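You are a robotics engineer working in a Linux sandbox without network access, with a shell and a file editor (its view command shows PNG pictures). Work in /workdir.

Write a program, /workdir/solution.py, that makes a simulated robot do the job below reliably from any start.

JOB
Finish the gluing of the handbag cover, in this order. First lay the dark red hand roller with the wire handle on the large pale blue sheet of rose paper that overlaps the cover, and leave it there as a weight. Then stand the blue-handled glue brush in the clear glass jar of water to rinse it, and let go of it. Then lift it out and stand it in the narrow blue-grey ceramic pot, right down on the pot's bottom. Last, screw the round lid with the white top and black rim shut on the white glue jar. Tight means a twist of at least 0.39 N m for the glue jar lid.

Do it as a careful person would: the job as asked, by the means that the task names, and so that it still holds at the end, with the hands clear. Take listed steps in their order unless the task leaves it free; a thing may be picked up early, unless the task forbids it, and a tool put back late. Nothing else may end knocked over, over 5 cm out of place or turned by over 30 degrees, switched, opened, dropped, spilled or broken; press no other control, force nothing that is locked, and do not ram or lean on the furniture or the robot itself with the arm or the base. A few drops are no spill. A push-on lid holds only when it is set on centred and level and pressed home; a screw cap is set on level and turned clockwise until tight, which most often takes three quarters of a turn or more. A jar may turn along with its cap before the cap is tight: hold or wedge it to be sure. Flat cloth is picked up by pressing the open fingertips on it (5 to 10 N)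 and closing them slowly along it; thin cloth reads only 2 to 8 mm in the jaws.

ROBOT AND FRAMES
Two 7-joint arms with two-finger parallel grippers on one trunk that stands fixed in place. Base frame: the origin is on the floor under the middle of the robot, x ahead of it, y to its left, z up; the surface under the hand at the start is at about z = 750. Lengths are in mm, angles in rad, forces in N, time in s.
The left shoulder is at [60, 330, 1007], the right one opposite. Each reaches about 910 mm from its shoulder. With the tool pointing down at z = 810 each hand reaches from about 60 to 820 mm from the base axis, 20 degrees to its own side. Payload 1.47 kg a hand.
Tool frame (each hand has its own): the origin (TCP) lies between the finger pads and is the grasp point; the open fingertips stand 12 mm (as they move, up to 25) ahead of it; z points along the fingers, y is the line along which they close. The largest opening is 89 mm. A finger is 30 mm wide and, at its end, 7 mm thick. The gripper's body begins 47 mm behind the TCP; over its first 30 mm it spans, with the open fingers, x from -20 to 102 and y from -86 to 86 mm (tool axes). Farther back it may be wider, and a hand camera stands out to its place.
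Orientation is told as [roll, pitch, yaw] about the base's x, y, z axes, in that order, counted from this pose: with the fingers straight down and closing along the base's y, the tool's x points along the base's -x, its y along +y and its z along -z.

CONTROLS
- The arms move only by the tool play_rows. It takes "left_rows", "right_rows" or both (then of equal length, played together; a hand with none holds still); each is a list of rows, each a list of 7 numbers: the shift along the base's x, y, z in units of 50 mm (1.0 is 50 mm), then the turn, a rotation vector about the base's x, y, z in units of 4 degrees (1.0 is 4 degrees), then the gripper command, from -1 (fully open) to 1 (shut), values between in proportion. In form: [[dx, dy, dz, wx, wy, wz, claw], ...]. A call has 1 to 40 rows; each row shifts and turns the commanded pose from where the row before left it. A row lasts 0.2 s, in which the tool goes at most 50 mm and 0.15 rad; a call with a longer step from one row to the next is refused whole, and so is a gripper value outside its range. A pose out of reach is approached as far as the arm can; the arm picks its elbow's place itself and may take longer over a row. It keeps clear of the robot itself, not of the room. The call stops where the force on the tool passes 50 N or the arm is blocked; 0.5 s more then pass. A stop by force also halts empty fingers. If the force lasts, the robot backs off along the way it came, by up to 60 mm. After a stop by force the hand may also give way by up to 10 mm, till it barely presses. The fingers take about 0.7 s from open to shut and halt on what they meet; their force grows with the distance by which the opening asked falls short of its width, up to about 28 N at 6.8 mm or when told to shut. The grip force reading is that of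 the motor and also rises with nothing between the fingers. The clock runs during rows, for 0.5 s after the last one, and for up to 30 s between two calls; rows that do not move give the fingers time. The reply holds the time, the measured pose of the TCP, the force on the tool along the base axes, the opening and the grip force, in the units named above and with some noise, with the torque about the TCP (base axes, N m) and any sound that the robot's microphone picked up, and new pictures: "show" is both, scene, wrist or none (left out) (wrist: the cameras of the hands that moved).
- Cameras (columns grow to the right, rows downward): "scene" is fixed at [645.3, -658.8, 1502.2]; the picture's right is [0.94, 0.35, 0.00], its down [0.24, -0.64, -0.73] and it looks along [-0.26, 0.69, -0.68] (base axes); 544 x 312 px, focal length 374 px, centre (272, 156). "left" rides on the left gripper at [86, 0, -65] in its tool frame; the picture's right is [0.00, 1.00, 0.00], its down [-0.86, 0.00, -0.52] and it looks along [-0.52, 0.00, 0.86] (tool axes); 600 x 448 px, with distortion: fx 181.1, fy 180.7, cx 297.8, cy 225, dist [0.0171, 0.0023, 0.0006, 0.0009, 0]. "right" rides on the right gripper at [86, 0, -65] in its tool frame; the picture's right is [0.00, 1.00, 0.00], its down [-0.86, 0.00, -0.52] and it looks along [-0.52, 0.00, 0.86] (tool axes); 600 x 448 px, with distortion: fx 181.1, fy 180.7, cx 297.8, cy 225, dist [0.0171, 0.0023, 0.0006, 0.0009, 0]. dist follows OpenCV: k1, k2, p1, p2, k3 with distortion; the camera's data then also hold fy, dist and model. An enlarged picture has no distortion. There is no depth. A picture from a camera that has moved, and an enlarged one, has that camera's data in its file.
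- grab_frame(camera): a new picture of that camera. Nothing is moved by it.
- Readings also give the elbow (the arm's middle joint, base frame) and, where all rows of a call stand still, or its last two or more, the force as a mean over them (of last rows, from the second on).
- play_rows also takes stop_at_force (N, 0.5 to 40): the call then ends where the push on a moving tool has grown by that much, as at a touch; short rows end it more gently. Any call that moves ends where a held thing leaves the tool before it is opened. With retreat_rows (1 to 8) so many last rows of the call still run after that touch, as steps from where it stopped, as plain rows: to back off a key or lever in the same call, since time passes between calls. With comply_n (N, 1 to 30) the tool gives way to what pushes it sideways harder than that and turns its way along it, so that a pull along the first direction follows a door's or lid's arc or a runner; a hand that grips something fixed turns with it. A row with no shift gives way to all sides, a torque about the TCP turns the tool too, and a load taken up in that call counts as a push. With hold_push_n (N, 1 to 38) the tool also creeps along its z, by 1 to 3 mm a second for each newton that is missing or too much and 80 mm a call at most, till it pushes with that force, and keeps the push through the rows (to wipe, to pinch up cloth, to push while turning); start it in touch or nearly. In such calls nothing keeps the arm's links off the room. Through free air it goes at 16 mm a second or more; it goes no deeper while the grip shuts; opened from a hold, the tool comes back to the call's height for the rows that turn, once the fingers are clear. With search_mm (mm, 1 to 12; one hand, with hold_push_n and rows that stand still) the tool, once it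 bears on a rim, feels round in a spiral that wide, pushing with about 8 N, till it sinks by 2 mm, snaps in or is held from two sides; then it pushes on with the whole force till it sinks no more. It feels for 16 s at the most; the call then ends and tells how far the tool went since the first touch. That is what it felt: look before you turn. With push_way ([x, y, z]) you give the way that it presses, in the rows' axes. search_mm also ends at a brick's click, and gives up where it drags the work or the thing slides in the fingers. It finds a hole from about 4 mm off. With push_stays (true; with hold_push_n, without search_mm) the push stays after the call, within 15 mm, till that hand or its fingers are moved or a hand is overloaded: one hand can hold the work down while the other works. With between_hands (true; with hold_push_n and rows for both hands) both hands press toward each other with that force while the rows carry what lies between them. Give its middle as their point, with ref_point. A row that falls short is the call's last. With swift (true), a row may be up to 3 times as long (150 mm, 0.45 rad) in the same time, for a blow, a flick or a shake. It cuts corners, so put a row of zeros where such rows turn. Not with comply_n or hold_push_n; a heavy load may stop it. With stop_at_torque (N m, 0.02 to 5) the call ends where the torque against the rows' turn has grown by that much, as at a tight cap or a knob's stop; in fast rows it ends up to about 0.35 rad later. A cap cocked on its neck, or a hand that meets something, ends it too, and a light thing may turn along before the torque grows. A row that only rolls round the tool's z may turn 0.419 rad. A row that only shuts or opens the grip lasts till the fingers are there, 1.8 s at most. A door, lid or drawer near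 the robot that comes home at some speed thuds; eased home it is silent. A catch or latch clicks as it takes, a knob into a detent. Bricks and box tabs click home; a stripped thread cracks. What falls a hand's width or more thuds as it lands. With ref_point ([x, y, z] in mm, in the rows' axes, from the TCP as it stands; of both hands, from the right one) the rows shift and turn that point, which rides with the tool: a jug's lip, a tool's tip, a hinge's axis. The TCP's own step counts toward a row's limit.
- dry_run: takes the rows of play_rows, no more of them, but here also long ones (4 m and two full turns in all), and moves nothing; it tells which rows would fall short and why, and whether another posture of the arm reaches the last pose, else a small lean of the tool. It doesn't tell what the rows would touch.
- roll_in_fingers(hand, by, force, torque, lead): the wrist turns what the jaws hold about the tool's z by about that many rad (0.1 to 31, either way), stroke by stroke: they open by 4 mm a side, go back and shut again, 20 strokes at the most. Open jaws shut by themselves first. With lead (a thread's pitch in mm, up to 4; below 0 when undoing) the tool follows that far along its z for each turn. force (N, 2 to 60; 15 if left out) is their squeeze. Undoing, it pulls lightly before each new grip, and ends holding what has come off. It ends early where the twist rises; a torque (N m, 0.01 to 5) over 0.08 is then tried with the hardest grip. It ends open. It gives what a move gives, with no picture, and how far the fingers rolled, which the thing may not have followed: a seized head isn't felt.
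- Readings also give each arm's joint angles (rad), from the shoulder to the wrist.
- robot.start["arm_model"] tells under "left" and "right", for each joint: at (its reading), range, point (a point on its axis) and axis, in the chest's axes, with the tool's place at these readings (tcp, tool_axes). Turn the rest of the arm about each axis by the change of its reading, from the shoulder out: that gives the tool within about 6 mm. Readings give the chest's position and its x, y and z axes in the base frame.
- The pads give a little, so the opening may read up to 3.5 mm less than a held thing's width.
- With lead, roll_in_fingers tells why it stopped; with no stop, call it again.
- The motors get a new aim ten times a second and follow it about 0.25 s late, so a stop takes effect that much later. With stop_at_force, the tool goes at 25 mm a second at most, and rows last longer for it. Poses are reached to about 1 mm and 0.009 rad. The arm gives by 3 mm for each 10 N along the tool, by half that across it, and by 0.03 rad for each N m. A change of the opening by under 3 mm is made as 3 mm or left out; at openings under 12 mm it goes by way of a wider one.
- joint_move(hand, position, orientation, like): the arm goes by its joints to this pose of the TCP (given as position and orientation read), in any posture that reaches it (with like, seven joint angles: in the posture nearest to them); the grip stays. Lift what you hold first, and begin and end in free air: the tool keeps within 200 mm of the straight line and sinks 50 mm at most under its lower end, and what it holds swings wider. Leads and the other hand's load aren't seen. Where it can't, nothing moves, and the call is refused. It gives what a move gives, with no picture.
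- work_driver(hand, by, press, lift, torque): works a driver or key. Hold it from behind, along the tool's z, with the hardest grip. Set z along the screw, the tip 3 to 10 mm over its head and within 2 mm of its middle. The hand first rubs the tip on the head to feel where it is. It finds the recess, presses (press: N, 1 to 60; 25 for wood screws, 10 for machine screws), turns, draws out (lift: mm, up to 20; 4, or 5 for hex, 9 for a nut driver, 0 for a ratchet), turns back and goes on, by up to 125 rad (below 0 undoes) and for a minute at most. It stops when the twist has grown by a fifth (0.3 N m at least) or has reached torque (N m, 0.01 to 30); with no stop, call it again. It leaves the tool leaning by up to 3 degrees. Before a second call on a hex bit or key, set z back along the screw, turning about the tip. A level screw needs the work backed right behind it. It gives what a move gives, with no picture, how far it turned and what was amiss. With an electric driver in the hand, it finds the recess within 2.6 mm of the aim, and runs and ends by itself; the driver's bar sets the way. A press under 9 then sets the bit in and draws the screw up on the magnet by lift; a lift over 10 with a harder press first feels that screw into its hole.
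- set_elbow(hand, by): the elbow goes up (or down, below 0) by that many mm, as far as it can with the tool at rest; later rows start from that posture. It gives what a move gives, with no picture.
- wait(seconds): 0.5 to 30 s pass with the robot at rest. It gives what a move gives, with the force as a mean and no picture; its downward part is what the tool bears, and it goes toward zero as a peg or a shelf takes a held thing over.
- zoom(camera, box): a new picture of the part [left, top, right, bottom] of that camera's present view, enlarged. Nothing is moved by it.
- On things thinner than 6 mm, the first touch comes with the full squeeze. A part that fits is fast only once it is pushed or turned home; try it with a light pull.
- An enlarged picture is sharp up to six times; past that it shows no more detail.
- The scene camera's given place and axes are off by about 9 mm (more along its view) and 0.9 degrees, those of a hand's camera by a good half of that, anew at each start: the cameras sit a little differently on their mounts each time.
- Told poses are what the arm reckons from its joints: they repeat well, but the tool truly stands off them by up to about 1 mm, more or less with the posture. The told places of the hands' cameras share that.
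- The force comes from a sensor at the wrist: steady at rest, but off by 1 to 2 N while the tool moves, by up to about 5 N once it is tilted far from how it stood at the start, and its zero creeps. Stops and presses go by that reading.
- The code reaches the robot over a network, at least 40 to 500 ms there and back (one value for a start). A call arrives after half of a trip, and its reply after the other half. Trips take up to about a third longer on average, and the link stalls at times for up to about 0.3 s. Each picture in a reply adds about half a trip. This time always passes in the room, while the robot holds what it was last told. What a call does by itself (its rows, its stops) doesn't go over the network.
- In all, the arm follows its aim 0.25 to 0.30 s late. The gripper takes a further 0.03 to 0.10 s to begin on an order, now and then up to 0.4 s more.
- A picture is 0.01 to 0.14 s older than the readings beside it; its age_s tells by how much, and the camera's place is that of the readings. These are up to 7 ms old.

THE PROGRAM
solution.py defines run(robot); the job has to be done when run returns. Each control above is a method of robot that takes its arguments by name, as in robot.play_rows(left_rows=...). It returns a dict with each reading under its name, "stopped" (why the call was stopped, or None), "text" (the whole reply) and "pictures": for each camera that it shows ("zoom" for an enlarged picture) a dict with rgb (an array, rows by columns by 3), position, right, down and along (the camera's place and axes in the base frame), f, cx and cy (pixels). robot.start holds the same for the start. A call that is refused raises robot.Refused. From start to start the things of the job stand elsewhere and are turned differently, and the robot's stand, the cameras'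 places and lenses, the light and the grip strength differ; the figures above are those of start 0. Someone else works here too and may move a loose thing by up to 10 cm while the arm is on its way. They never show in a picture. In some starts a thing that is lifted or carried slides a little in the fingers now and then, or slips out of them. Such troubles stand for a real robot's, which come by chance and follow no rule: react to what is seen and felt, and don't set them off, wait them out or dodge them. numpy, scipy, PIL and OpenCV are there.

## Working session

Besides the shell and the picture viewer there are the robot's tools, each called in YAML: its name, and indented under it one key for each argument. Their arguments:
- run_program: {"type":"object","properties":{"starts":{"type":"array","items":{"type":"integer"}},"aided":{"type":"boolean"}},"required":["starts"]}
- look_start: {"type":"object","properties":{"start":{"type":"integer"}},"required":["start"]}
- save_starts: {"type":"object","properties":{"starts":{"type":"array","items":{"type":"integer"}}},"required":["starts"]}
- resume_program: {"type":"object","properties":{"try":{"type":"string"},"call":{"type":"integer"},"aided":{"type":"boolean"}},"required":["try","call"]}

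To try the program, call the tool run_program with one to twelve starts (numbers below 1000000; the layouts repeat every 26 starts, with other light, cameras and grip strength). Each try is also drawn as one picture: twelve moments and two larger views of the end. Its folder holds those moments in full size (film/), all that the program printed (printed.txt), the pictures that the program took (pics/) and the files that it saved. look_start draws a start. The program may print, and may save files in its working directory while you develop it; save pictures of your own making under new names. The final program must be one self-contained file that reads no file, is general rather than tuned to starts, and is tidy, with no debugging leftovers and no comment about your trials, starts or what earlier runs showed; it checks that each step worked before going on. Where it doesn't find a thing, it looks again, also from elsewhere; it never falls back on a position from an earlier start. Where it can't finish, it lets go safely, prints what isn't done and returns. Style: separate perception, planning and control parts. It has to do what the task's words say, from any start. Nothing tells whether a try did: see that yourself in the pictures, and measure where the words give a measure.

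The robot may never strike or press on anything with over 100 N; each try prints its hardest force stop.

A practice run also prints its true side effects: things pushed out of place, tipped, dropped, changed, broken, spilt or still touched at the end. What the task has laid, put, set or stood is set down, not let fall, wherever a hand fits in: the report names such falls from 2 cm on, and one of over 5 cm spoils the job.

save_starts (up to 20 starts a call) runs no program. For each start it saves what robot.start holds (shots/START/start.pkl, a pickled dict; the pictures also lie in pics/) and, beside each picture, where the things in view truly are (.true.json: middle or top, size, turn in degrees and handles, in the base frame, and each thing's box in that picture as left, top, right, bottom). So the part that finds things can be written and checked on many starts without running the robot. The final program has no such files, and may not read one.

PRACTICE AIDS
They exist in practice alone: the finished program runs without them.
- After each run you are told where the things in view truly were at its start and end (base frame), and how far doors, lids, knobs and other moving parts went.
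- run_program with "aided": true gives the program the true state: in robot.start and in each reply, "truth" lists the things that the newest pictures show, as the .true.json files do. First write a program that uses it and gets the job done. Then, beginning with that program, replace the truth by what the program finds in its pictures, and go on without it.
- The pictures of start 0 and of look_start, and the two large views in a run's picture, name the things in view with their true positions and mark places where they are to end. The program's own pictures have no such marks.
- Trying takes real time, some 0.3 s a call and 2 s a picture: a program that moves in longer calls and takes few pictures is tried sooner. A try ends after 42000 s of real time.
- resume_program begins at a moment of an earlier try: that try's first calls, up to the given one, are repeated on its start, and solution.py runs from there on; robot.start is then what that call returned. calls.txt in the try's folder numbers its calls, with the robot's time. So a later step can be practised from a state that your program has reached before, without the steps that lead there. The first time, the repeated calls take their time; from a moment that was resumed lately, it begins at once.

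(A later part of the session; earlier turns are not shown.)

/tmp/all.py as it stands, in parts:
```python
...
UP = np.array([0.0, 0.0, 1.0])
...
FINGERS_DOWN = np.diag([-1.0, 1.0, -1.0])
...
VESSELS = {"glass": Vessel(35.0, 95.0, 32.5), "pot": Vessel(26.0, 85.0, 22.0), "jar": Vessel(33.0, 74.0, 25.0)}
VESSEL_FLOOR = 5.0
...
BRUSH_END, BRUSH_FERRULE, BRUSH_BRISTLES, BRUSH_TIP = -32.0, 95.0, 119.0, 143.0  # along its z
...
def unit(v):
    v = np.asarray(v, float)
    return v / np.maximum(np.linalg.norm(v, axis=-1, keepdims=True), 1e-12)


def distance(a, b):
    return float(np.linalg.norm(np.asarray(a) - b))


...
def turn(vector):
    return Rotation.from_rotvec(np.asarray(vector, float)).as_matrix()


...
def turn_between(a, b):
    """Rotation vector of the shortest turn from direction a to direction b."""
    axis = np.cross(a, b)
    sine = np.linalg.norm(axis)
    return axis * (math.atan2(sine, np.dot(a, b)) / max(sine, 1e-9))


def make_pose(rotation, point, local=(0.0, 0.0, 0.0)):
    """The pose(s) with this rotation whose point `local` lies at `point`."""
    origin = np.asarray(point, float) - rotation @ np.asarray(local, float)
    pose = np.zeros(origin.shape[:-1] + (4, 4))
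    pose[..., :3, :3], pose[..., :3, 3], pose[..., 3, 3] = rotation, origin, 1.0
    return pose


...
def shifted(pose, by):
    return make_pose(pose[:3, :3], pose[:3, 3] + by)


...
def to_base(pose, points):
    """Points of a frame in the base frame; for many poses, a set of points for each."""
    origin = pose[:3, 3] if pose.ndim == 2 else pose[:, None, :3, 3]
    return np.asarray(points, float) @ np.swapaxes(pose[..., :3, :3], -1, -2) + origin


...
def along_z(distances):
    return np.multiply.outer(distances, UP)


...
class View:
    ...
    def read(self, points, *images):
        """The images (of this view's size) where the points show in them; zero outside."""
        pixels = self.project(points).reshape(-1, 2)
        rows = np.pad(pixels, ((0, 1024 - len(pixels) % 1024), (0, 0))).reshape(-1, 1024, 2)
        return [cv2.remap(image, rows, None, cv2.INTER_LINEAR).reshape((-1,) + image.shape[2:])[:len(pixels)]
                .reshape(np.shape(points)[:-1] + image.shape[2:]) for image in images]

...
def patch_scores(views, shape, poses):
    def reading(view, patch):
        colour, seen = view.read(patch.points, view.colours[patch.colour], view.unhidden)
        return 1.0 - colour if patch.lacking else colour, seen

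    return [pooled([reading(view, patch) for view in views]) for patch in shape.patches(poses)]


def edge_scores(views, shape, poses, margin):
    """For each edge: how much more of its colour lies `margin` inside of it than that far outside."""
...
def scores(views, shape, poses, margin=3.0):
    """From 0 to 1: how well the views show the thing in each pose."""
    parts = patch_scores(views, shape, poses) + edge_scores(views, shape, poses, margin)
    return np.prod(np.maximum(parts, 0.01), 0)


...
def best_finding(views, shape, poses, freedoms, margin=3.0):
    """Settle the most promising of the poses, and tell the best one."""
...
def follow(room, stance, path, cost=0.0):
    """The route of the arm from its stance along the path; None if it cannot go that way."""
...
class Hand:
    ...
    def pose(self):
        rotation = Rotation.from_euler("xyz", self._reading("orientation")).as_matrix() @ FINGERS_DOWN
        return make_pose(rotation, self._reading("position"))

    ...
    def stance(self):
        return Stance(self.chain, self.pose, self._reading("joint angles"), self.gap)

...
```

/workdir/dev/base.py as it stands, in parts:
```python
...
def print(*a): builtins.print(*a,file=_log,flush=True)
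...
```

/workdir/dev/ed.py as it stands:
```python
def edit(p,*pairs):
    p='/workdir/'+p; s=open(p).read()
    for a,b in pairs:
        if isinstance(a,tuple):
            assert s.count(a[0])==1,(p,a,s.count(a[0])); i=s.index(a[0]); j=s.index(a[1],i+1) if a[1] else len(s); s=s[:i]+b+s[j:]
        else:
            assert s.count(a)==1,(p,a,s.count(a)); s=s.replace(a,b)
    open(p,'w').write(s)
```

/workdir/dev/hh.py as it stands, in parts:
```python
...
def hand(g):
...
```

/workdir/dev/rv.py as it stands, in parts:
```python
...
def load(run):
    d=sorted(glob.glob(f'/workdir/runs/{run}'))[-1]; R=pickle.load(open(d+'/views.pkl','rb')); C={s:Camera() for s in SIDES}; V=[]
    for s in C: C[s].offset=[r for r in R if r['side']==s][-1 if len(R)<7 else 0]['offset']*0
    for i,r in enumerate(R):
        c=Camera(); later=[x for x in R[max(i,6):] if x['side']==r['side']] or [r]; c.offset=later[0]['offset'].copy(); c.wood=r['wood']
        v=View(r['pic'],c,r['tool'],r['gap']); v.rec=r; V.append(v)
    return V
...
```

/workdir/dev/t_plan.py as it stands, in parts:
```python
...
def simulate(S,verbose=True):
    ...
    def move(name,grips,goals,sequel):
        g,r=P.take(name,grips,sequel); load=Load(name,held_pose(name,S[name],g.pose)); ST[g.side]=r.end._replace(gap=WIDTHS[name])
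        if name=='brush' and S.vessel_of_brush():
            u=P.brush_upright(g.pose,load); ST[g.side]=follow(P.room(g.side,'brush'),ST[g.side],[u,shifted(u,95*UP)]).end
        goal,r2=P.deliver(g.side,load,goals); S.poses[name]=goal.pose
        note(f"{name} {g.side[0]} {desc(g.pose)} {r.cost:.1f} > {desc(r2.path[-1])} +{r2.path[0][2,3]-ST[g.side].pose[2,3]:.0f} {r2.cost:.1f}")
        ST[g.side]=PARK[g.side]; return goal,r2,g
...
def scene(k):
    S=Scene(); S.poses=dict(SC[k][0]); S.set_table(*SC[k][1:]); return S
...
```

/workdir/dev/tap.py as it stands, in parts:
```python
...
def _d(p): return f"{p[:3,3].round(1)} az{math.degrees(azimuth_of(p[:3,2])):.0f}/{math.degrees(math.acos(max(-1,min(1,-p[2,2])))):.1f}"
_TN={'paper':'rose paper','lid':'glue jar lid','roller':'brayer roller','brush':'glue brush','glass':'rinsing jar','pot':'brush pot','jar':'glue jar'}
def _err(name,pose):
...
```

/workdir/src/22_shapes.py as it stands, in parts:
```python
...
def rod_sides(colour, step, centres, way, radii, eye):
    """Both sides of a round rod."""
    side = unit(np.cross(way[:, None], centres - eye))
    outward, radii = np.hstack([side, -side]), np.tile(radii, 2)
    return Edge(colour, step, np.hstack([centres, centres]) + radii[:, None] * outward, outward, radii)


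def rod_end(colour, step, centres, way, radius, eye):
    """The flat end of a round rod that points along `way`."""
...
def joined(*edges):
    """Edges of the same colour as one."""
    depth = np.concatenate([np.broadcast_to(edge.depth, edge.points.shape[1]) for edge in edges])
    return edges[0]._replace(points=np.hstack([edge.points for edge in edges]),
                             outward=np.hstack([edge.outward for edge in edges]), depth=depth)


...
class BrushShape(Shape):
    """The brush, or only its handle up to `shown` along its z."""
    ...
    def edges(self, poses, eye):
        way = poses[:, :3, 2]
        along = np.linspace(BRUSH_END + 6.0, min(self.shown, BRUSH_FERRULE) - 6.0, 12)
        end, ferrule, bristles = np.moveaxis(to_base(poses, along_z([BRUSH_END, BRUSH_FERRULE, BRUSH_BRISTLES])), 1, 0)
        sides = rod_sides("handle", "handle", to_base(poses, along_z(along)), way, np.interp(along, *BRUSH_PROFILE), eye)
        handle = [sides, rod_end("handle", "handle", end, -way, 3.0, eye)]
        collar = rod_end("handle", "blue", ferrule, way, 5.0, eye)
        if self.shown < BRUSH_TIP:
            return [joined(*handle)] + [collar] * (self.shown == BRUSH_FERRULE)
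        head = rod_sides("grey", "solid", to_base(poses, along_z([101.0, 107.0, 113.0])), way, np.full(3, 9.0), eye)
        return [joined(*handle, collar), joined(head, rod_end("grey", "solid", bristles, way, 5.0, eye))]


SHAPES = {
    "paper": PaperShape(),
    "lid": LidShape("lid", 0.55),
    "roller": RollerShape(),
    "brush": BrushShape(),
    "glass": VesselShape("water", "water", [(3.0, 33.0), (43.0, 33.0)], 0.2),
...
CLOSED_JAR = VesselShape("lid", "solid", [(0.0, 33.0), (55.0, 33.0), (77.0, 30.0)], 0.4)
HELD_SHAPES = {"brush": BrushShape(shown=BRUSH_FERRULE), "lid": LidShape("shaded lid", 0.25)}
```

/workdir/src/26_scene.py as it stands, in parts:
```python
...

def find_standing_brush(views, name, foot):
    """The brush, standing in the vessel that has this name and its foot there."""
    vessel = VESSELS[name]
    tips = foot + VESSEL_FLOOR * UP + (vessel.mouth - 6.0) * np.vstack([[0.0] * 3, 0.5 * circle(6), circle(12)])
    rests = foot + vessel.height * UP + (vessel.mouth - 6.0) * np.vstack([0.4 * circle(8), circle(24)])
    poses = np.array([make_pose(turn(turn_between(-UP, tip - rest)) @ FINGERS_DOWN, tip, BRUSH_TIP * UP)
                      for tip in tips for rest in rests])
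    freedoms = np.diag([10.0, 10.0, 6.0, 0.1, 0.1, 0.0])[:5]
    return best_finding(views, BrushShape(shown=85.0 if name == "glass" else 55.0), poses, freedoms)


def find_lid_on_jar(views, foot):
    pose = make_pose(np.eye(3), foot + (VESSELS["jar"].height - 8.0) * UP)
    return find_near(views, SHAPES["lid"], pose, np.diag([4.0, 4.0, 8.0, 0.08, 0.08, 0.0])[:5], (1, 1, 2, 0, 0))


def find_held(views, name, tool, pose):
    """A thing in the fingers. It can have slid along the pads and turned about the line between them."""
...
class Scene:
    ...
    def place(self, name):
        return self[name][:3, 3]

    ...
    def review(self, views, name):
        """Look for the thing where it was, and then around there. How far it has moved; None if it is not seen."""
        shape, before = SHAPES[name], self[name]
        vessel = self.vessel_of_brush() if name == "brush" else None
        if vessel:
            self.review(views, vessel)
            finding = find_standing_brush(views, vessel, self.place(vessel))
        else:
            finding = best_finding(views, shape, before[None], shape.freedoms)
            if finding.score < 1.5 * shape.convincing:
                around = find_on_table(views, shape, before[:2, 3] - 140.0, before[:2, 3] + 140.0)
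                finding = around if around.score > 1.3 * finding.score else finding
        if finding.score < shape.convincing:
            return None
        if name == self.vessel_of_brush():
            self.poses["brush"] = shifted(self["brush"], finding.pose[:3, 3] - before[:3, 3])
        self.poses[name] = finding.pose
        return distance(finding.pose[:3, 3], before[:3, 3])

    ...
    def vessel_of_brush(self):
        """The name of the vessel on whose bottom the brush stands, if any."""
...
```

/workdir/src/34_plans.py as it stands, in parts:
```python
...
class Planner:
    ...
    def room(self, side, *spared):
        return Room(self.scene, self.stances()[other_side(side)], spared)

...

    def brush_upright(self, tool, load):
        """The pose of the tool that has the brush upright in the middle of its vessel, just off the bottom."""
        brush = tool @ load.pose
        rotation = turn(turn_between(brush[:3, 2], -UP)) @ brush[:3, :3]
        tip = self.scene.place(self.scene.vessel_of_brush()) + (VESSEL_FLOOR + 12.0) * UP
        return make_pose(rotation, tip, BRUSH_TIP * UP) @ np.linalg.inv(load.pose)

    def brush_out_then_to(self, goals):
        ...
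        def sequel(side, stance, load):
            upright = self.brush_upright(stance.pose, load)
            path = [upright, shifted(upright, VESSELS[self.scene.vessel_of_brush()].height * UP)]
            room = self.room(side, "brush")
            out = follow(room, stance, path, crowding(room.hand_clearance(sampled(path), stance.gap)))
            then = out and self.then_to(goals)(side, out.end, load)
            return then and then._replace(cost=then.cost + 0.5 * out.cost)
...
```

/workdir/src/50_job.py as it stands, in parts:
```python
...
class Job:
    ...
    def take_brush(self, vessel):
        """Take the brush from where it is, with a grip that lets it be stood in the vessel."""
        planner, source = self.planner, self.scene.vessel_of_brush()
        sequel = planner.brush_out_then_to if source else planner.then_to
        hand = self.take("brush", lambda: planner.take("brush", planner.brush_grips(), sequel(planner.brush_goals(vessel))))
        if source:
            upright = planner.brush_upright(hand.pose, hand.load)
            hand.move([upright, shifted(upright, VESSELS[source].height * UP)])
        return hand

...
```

```bash
cd /workdir; cat > dev/sum.sh <<'EOF'
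#!/bin/bash
# sum.sh RUN [pattern]
for d in $(ls -dv /workdir/runs/$1_start*); do echo "== $(basename $d)"; grep -E "${2:-SETBACK|MISSING|REFUSED|SOUND|STOP|END|None|failed|Trace|Error|held|stroke|search|grasp}" $d/log.txt | grep -v "it sank and bears" | cut -c1-${3:-190}; done
EOF
chmod +x dev/sum.sh; dev/sum.sh 010
```

```text
== 010_start1
62  grasp roller gap 10.8 F [ 0.1 -0.7 -0.3] 27.6
103  grasp brush gap 9.2 F [0.9 0.1 0.2] 27.4
110  held brush v [12, 14] sc0.51 shift [-1.1 -0.4  1.6] turn [0.  0.9 0.1] err[-1.  -0.3  1.1] > err[-1.5 -1.   2.4]
110  review glass v [12] moved None sc0.00 err[-1.1 -1.1  0.5] 
142  grasp brush gap 9.2 F [-0.1 -0.3  0.6] 27.8
142 SETBACK the None is not to be seen call 68
197  grasp brush gap 9.2 F [ 0.1 -0.3  0.5] 27.8
204  held brush v [36, 38] sc0.69 shift [-6.1 -2.   6.3] turn [-0.5  0.9  0.5] err[-0.9  3.2  2.2] > err[-3.6 -4.3  1.3]
236  grasp jar gap 66.0 F [-0.2 -0.2  0.5] 27.6
252  grasp lid gap 61.6 F [0.  0.  0.2] 28.2
257  held lid v [47] sc0.73 shift [ 0.5 -0.2  0.4] turn [-0.  -0.6  0. ] err[ 0.8 -0.9 -0.4] > err[ 1.2 -1.2 -1. ]
269  search [443.5  35.6 823.3] > [443.2  33.9 816.1]
281  stroke z841.2 gap61.6/66.0 F[-3.2 -1.   4.3] slack -0.01 other -0.08 12:0.05 25:0.05 37:0.08 50:0.05
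296  stroke z838.7 gap61.2/66.0 F[-4.2 -0.9  3.9] slack -0.01 other -0.11 12:0.06 25:0.08 37:0.04 49:0.08
310  stroke z840.9 gap61.2/66.0 F[-4.3 -0.6  4.7] slack -0.01 other -0.01 12:0.04 25:0.04 37:0.08 49:0.06
326  stroke z840.9 gap61.2/66.0 F[-1.9 -0.8  3.8] slack -0.01 other -0.06 12:0.01 25:0.01 37:0.04 50:0.08
339  stroke z839.3 gap61.2/66.0 F[-5.1 -2.6  5.2] slack -0.03 other -0.28 13:0.06 25:0.08 38:0.07 50:0.28
355  stroke z841.0 gap61.6/66.0 F[-0.4 -1.2  4.1] slack -0.01 other -0.58 1:0.26 3:0.33 5:0.39 7:0.38 9:0.46 11:0.50 13:0.58
365  stroke z842.0 gap61.6/66.0 F[-1.8 -0.8  3.8] slack -0.02 other -0.66 1:0.04 2:0.44 4:0.63
411 END calls 214 views 54 real 801s
== 010_start2
57  grasp roller gap 11.2 F [ 0.1  0.1 -0.5] 25.0
99  grasp brush gap 9.2 F [0.  0.2 0.5] 25.2
108  held brush v [12, 14] sc0.38 shift [ 0.5 -0.7 -1.7] turn [ 0.   1.  -0.2] err[1.4 0.3 2.5] > err[-0.8 -1.4  2.9]
108  review glass v [12] moved None sc0.00 err[-2.7 -0.4  0.5] 
135  review glass v [20, 22] moved None sc0.13 err[-0.7 -5.3  0.5] 
137  review glass v [23, 25] moved None sc0.12 err[-0.7 -5.3  0.5] 
142  grasp brush gap 10.4 F [-0.5 -0.3 -0.3] 25.3
154  held brush v [26, 28] sc0.37 shift [-8.5 -0.3 -9. ] turn [ 0.8  1.8 -0.8] err[ -1.   -0.1 -11.7] > err[-1.8  1.2  0.9]
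185  grasp jar gap 65.6 F [0.6 0.1 0.8] 24.9
200  grasp lid gap 61.6 F [-0.1 -0.1 -0.1] 24.7
205  held lid v [37] sc0.73 shift [-0.1 -0.2 -0.2] turn [0.  0.1 0. ] err[ 0.8 -0.2 -0.4] > err[ 1.1 -0.2 -0.2]
213  search [ 379.9 -100.2  823.8] > [381.1 -99.4 816.7]
225  stroke z841.4 gap61.2/65.6 F[-2.4  0.2  5.3] slack -0.01 other -0.12 12:0.06 25:0.09 37:0.05 50:0.04
238  stroke z839.6 gap61.2/65.6 F[-2.6 -0.6  4.4] slack -0.00 other -0.08 13:0.03 25:0.05 37:0.07 50:0.04
251  stroke z839.5 gap60.8/65.6 F[-3.5 -1.1  5.4] slack 0.02 other -0.17 12:-0.00 25:0.03 37:0.05 50:0.05
264  stroke z839.9 gap61.2/65.6 F[-2.3  0.1  5. ] slack 0.00 other -0.18 13:0.05 25:0.06 38:0.06 50:0.04
277  stroke z838.9 gap61.2/65.6 F[-3.4  1.   3.2] slack -0.00 other -0.34 12:0.05 25:0.08 37:0.04 49:0.25
291  stroke z841.5 gap61.2/65.6 F[-0.3 -2.4  4.1] slack 0.00 other -0.63 1:0.24 3:0.34 5:0.34 7:0.38 9:0.51 11:0.53 13:0.58
299  stroke z841.2 gap61.6/65.6 F[-3.4 -2.   7.5] slack -0.01 other -0.74 1:0.45 3:0.66
344 END calls 182 views 44 real 689s
== 010_start3
57  grasp roller gap 10.8 F [-0.4  0.3 -0.1] 28.4
60  review paper v [8] moved None sc0.42 err[ 0.6 -1.1 -1. ] 
97  grasp brush gap 9.6 F [0.2 0.  0. ] 27.6
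106  held brush v [14, 16] sc0.55 shift [0.1 0.5 1.4] turn [-0.  -0.9  0.4] err[ 0.  -0.2 -0.7] > err[ 1.7  1.3 -1.5]
106  review glass v [14] moved None sc0.00 err[1.7 0.9 0.5] 
134  review glass v [25, 27] moved None sc0.20 err[0.4 0.7 0.5] 
139  grasp brush gap 9.6 F [ 0.3 -0.1 -0.3] 28.1
148  held brush v [28, 30] sc0.38 shift [ 0.7 -0.5  0.6] turn [ 0.2  2.1 -0.2] err[ 1.3 -2.7 -0.8] > err[ 0.1 -0.7 -1.4]
181  grasp jar gap 66.0 F [ 0.9 -0.8  0. ] 28.2
203  grasp lid gap 61.2 F [ 0.4 -0.1  0. ] 28.0
209  held lid v [39] sc0.51 shift [ 0.7 -0.1  0.3] turn [-0.  -0.4  0. ] err[-0.1 -0.6  0.4] > err[ 0.2 -1.1 -0.1]
231  search [387.8 -14.9 816.6] > [387.3 -16.8 816.3]
244  stroke z842.0 gap61.2/66.0 F[-2.6 -0.2  6.6] slack -0.00 other -0.20 13:0.06 25:0.08 38:0.03 50:0.06
257  stroke z839.6 gap60.8/66.0 F[-0.6 -1.4  3.9] slack -0.01 other -0.17 12:0.05 25:0.09 37:0.09 50:0.10
270  stroke z840.1 gap61.2/66.0 F[-3.5 -0.8  5.5] slack -0.00 other -0.18 12:0.03 25:0.07 37:0.04 50:0.08
283  stroke z839.9 gap61.6/66.0 F[-3.2  0.1  4.7] slack 0.01 other -0.18 12:0.06 25:0.09 37:0.06 50:0.09
297  stroke z841.1 gap61.2/66.0 F[-1.6 -2.3  4. ] slack 0.01 other -0.38 12:0.08 25:0.06 37:0.07 49:0.26
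311  stroke z841.5 gap61.6/66.0 F[-1.  -0.4  4.2] slack 0.02 other -0.70 2:0.25 4:0.25 5:0.30 7:0.39 9:0.47 11:0.51 13:0.56
318  stroke z841.3 gap61.6/66.0 F[ 2.7 -0.3  6.1] slack -0.00 other -0.72 1:0.52 3:0.61
369 END calls 192 views 46 real 772s
== 010_start4
55  grasp roller gap 11.2 F [ 0.1  0.2 -0.1] 27.5
94  grasp brush gap 9.7 F [-0.1  0.2  0.2] 27.9
103  held brush v [12, 14] sc0.46 shift [ 0.1 -0.1  3. ] turn [ 0.   0.7 -0. ] err[-1.5 -0.   0.4] > err[ 0.2 -0.2 -1.3]
103  review glass v [12] moved None sc0.01 err[0.7 1.1 0.5] 
131  review glass v [23, 25] moved None sc0.14 err[-0.3  0.5  0.5] 
136  grasp brush gap 9.7 F [0.  0.4 0.1] 27.9
145  held brush v [26, 28] sc0.39 shift [ 0.2 -0.3 -0.2] turn [-0.   2.1  0. ] err[ 1.3 -1.2  0.7] > err[-0.7  0.   0.9]
178  grasp jar gap 65.9 F [ 0.6  0.3 -0.5] 27.3
196  grasp lid gap 61.6 F [0.1 0.2 1. ] 27.6
201  held lid v [37] sc0.55 shift [-3.3  0.3 -1.4] turn [ 0.  -3.8  0. ] err[ 3.8 -1.6  0. ] > err[ 1.7 -1.1  2.5]
223  search [ 314.8 -164.5  821.1] > [ 318.  -167.6  819.7]
236  stroke z841.2 gap61.6/65.9 F[-2.5 -1.3  3.3] slack 0.02 other -0.21 12:0.05 24:0.08 37:0.06 50:0.08
251  stroke z842.0 gap61.2/65.9 F[-2.8 -0.9  4.7] slack 0.00 other -0.17 13:0.05 25:0.07 38:0.09 50:0.11
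263  stroke z839.8 gap60.8/65.9 F[-4.2 -2.   5.7] slack 0.00 other -0.17 12:0.06 25:0.09 37:0.09 50:0.12
276  stroke z840.2 gap61.2/65.9 F[-4.6 -3.   4.4] slack 0.02 other -0.23 13:0.07 25:0.07 37:0.09 50:0.06
290  stroke z840.4 gap61.6/65.9 F[-4.4 -2.7  5.4] slack 0.01 other -0.41 13:0.08 25:0.08 38:0.10 50:0.31
303  stroke z841.5 gap61.2/65.9 F[-3.1 -0.6  8.2] slack 0.00 other -0.65 1:0.26 3:0.32 5:0.40 7:0.44 9:0.49 11:0.54
310  stroke z841.6 gap61.2/65.9 F[-0.9  2.2  4.6] slack 0.01 other -0.72 1:0.41 2:0.58
353 END calls 183 views 44 real 727s
```

```bash
cd /workdir/dev; sed -n '/CARRY brush/,/SETBACK/p' ../runs/010_start1/log.txt | head -16 | cut -c1-170; grep -h "review brush" ../runs/010_start*/log.txt | awk '/, /' | cut -c1-140; python rv.py 010_start1 12:brush:glass 14:brush:glass 16:glass 17:brush:glass 19:brush:glass 20:brush:glass 22:brush:glass 23:brush:glass 25:brush:glass
```

```text
103 CARRY brush [279.6  50.8 895.9] az-100/86.0 top 1016 cost 1.6 call 43
110  held brush v [12, 14] sc0.51 shift [-1.1 -0.4  1.6] turn [0.  0.9 0.1] err[-1.  -0.3  1.1] > err[-1.5 -1.   2.4]
110  review glass v [12] moved None sc0.00 err[-1.1 -1.1  0.5] 
110  review glass v [16] moved 3.0 sc0.58 err[0.1 1.7 0.5] 
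119  feel True off [ 0.2 -0.6 -0.4] F [0.  0.1 0.9]
124  review glass v [17, 19] moved 2.2 sc0.40 err[ 0.1 -0.4  0.5] 
124  review brush v [17, 19] moved 25.2 sc0.64 err[-0.9 -9.  -2.6] [277.8  14.6 879.1] az82/26.3
128 TAKE brush left [278.6  18.3 890.5] az-101/18.7 cost 0.9 call 58 (1s)
134  review glass v [20, 22] moved 1.0 sc0.44 err[-0.8 -0.3  0.5] 
134  review brush v [20, 22] moved 7.7 sc0.77 err[-0.3  7.9  4.3] [278.1  22.1 880.3] az84/37.7
137  review brush v [23] moved 0.3 sc0.10 err[0.1 8.1 4.3] [278.3  22.4 880.3] az83/37.7
140  feel False off [-0.1  1.2 -0.3] F [-0.4  0.6  0.6]
142  grasp brush gap 9.2 F [-0.1 -0.3  0.6] 27.8
142 SETBACK the None is not to be seen call 68
200 CARRY brush [ 403.4 -180.6  906.8] az-100/39.2 top 1038 cost 0.3 call 100
204  held brush v [36, 38] sc0.69 shift [-6.1 -2.   6.3] turn [-0.5  0.9  0.5] err[-0.9  3.2  2.2] > err[-3.6 -4.3  1.3]
124  review brush v [17, 19] moved 25.2 sc0.64 err[-0.9 -9.  -2.6] [277.8  14.6 879.1] az82/26.3
134  review brush v [20, 22] moved 7.7 sc0.77 err[-0.3  7.9  4.3] [278.1  22.1 880.3] az84/37.7
189  review brush v [30, 32] moved 4.9 sc0.59 err[-1.9  2.3  2.1] [276.1  23.4 882.5] az84/29.2
191  review brush v [33, 35] moved 3.5 sc0.64 err[-1.2  4.   3.8] [275.5  20.3 881.2] az82/35.2
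216  review brush v [39, 41] moved 24.8 sc0.80 err[-4.2 -4.1 -1.6] [ 399.8 -211.8  893.2] az90/14.3
121  review brush v [17, 19] moved 19.2 sc0.70 err[-1.2 -2.2  2.6] [433.6 236.6 882. ] az-158/31.4
135  review brush v [20, 22] moved 3.9 sc0.77 err[-0.1  1.  -1.4] [433.3 239.1 878.9] az-158/29.4
137  review brush v [23, 25] moved 10.6 sc0.77 err[ -4.8  -1.  -10.7] [428.1 236.6 870. ] az-159/28.8
166  review brush v [29, 31] moved 23.7 sc0.62 err[-2.8  4.  -0.5] [ 188.2 -281.9  892.3] az54/17.9
119  review brush v [19, 21] moved 19.4 sc0.80 err[ 0.6  2.7 -1.6] [311.5 198.2 878.1] az-152/30.7
132  review brush v [22, 24] moved 1.6 sc0.82 err[ 0.7  1.2 -3. ] [311.1 197.4 876.8] az-150/30.6
134  review brush v [25, 27] moved 1.3 sc0.91 err[ 1.1  1.8 -1.8] [311.6 197.9 877.9] az-150/30.7
159  review brush v [31, 33] moved 24.4 sc0.63 err[-0.3  0.3 -2.6] [ 352.3 -389.6  891. ] az109/18.7
115  review brush v [17, 19] moved 15.9 sc0.73 err[-0.3  0.6 -1.3] [425.8 205.8 878.5] az-180/30.5
130  review brush v [20, 22] moved 1.2 sc0.79 err[-0.3  0.7 -1.2] [426.5 204.8 878.2] az178/31.3
131  review brush v [23, 25] moved 1.2 sc0.85 err[ 0.1  0.5 -0.8] [426.2 205.6 879. ] az-180/30.5
157  review brush v [29, 31] moved 16.8 sc0.68 err[-2.5  2.3 -0.1] [ 458.7 -373.5  895.7] az121/14.4
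```

View /workdir/v/rv.png

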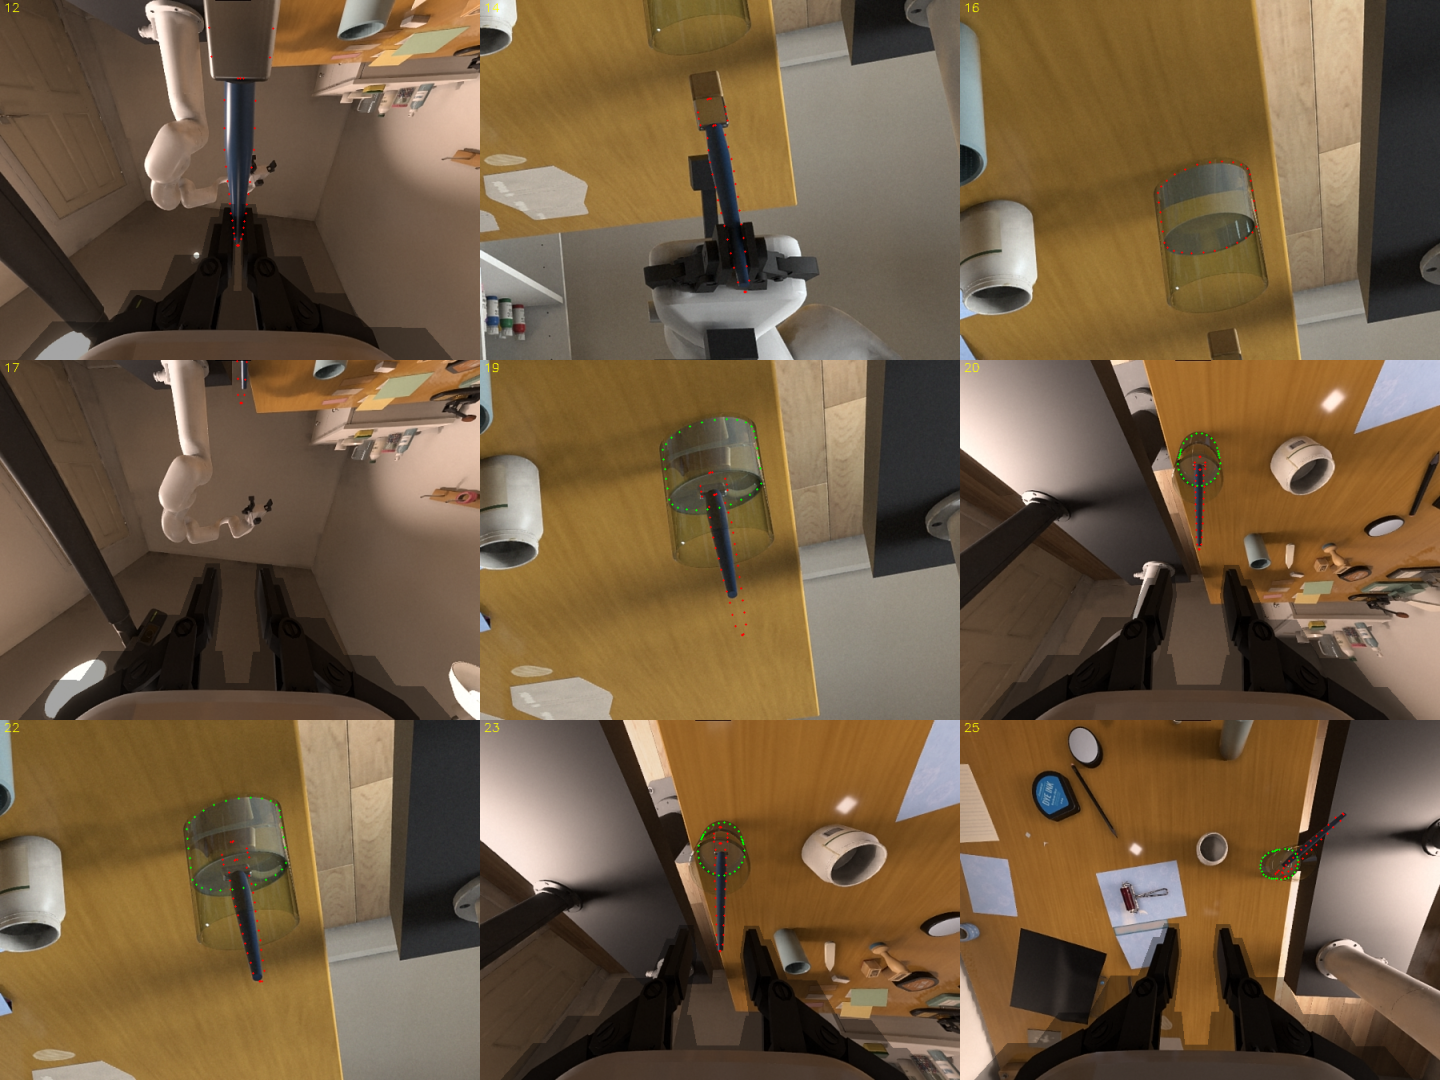

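```bash
cd /workdir/dev && python - <<'EOF'
from ed import edit
edit('src/26_scene.py',
(('def find_standing_brush','def find_lid_on_jar'),'''def find_standing_brush(views, name, foot):
    """The brush in the vessel that has this name and its foot there: tip on the bottom, handle against the rim."""
    vessel = VESSELS[name]
    shape, radius = STANDING_BRUSH[name], vessel.mouth - 7.0
    contacts = [(foot + (VESSEL_FLOOR + 3.0) * UP + radius * (aside * np.cross(UP, out) - back * out),
                 foot + vessel.height * UP + radius * out)
                for out in circle(72) for back, aside in ((0.97, 0.0), (0.85, 0.4), (0.85, -0.4), (0.6, 0.0), (0.2, 0.0))]
    poses = np.array([make_pose(turn(turn_between(-UP, tip - rest)) @ FINGERS_DOWN, tip, BRUSH_TIP * UP) for tip, rest in contacts])
    best = scores(views, shape, poses, 5.0).argmax()
    (tip, rest), pose = contacts[best], poses[best]
    pivot = np.array([*tip[:2], tip[2] + distance(tip, rest) ** 2 / (rest - tip)[2]])
    turns = ((0.2 * UP, foot), (0.15 * UP, rest), (0.03 * unit(np.cross(UP, rest - tip)), pivot))
    freedoms = [[*np.cross(vector, pose[:3, 3] - centre), *vector] for vector, centre in turns]
    return best_finding(views, shape, pose[None], np.vstack([freedoms, 1.5 * np.eye(6)[:3]]))


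'''),
('''        if vessel:
            self.review(views, vessel)
''','''        if vessel:
            self.review(views, vessel)
            shape = STANDING_BRUSH[vessel]
'''))
edit('src/22_shapes.py',
(('        handle = [sides, rod_end','SHAPES = {'),'''        butt = rod_end("handle", "handle", end, -way, 3.0, eye)
        collar = rod_end("handle", "blue", ferrule, way, 5.0, eye)
        if self.shown < BRUSH_FERRULE:
            return [sides, butt]
        if self.shown == BRUSH_FERRULE:
            return [joined(sides, butt), collar]
        head = rod_sides("grey", "solid", to_base(poses, along_z([101.0, 107.0, 113.0])), way, np.full(3, 9.0), eye)
        return [joined(sides, butt, collar), joined(head, rod_end("grey", "solid", bristles, way, 5.0, eye))]


'''),
('HELD_SHAPES = {','STANDING_BRUSH = {"glass": BrushShape(shown=85.0), "pot": BrushShape(shown=55.0)}\nHELD_SHAPES = {'))
edit('src/34_plans.py',
('def brush_upright(self, tool, load):','def brush_upright(self, tool, load, vessel):'),
('in the middle of its vessel','in the middle of the vessel'),
('tip = self.scene.place(self.scene.vessel_of_brush()) + ','tip = self.scene.place(vessel) + '),
('''            upright = self.brush_upright(stance.pose, load)
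            path = [upright, shifted(upright, VESSELS[self.scene.vessel_of_brush()].height * UP)]
''','''            path = self.brush_out(stance.pose, load, self.scene.vessel_of_brush())
'''),
('def brush_upright(self, tool, load, vessel):','def brush_out(self, tool, load, vessel):'),
('"""The pose of the tool that has the brush upright in the middle of the vessel, just off the bottom."""','"""The path of the tool that sets the brush upright in the middle of the vessel, and then draws it out."""'),
('''        return make_pose(rotation, tip, BRUSH_TIP * UP) @ np.linalg.inv(load.pose)
''','''        upright = make_pose(rotation, tip, BRUSH_TIP * UP) @ np.linalg.inv(load.pose)
        return [upright, shifted(upright, VESSELS[vessel].height * UP)]
'''))
edit('src/50_job.py',('''            upright = planner.brush_upright(hand.pose, hand.load)
            hand.move([upright, shifted(upright, VESSELS[source].height * UP)])
''','''            hand.move(planner.brush_out(hand.pose, hand.load, source))
'''))
edit('dev/t_plan.py',("u=P.brush_upright(g.pose,load); ST[g.side]=follow(P.room(g.side,'brush'),ST[g.side],[u,shifted(u,95*UP)]).end","ST[g.side]=follow(P.room(g.side,'brush'),ST[g.side],P.brush_out(g.pose,load,'glass')).end"))
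EOF
cat > t_st.py <<'EOF'
from rv import *
import re
for d in sorted(sum([glob.glob(f'/workdir/runs/{r}_start*') for r in sys.argv[1:]],[])):
    V=load(d.split('/')[-1]); L=open(d+'/log.txt').read(); out=[]
    sets=[eval(x) for x in re.findall(r'review brush v (\[\d+, \d+\])',L)]+[list(range(int(x),int(x)+6)) for x in re.findall(r'survey v (\d+)',L)[1:2]]
    for I in sets:
        W=[V[i] for i in I]; rec=W[-1].rec; c=np.array(rec['truth']['glue brush']['centre'])
        if c[2]<800: continue
        n=min(('glass','pot'),key=lambda n:distance(rec['poses'][n][:2,3],c[:2])); o={'glass':'pot','pot':'glass'}[n]
        f=find_standing_brush(W,n,rec['poses'][n][:3,3]); g=find_standing_brush(W,o,rec['poses'][o][:3,3])
        gl=[round(float(x[0]),1) for x in patch_scores(W,SHAPES[n],rec['poses'][n][None])+edge_scores(W,SHAPES[n],rec['poses'][n][None],3.0)]
        out.append(f"{I[0]}{n[0]} {f.score:.2f}/{g.score:.2f} {(to_base(f.pose,55.5*UP)-c).round()} {math.degrees(math.acos(-f.pose[2,2])):.0f} {gl if n=='glass' else ''}")
    print(d[-10:],' | '.join(out))
EOF
python t_st.py 009 010; python rv.py 010_start2 20:glass 22:glass 23:glass 16:glass 8:paper 37:lid
```

```text
009_start0 21g 0.66/0.00 [ 2. -1. -1.] 31 [0.6, 0.8, 0.4] | 24g 0.66/0.00 [-0. -1. -2.] 32 [0.7, 0.4, 0.5] | 27g 0.79/0.00 [ 1. -1. -1.] 31 [0.7, 0.4, 0.4] | 33p 0.19/0.00 [ 0.  2. -1.] 19  | 42p 0.34/0.00 [-0. -0. -0.] 18 
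010_start1 17g 0.21/0.00 [-1.  0.  1.] 30 [1.0, 0.8, 0.5] | 20g 0.63/0.00 [-1.  1. -1.] 32 [0.9, 0.9, 0.5] | 30g 0.33/0.00 [-2.  0. -1.] 32 [0.9, 0.9, 0.5] | 33g 0.29/0.00 [-2. -1.  0.] 31 [0.8, 1.0, 0.5] | 39p 0.57/0.00 [-4. -1.  0.] 15  | 24g 0.23/0.01 [-1.  0. -0.] 32 [0.8, 0.9, 0.6]
010_start2 17g 0.47/0.00 [-1. -2.  2.] 31 [0.8, 0.8, 0.5] | 20g 0.38/0.00 [-1.  1. -1.] 30 [0.6, 0.7, 0.5] | 23g 0.43/0.00 [-1.  0. -1.] 31 [0.6, 0.6, 0.5] | 29p 0.25/0.00 [-3.  4. -0.] 18  | 38p 0.36/0.00 [ 0. -2. -1.] 20 
010_start3 19g 0.65/0.00 [ 1.  3. -1.] 31 [0.7, 0.8, 0.6] | 22g 0.53/0.00 [ 1.  1. -2.] 31 [0.8, 0.7, 0.5] | 25g 0.83/0.00 [ 1.  2. -2.] 31 [0.7, 0.6, 0.4] | 31p 0.30/0.00 [-1.  1. -3.] 21  | 40p 0.35/0.00 [-2.  0.  0.] 16 
010_start4 17g 0.55/0.00 [-0.  0. -1.] 32 [0.7, 0.9, 0.4] | 20g 0.69/0.00 [-0.  1. -1.] 31 [0.8, 0.7, 0.4] | 23g 0.80/0.00 [ 0.  1. -1.] 31 [0.7, 0.4, 0.5] | 29p 0.17/0.00 [-1.  1.  1.] 12  | 38p 0.30/0.00 [-2. -1. -1.] 13 
```

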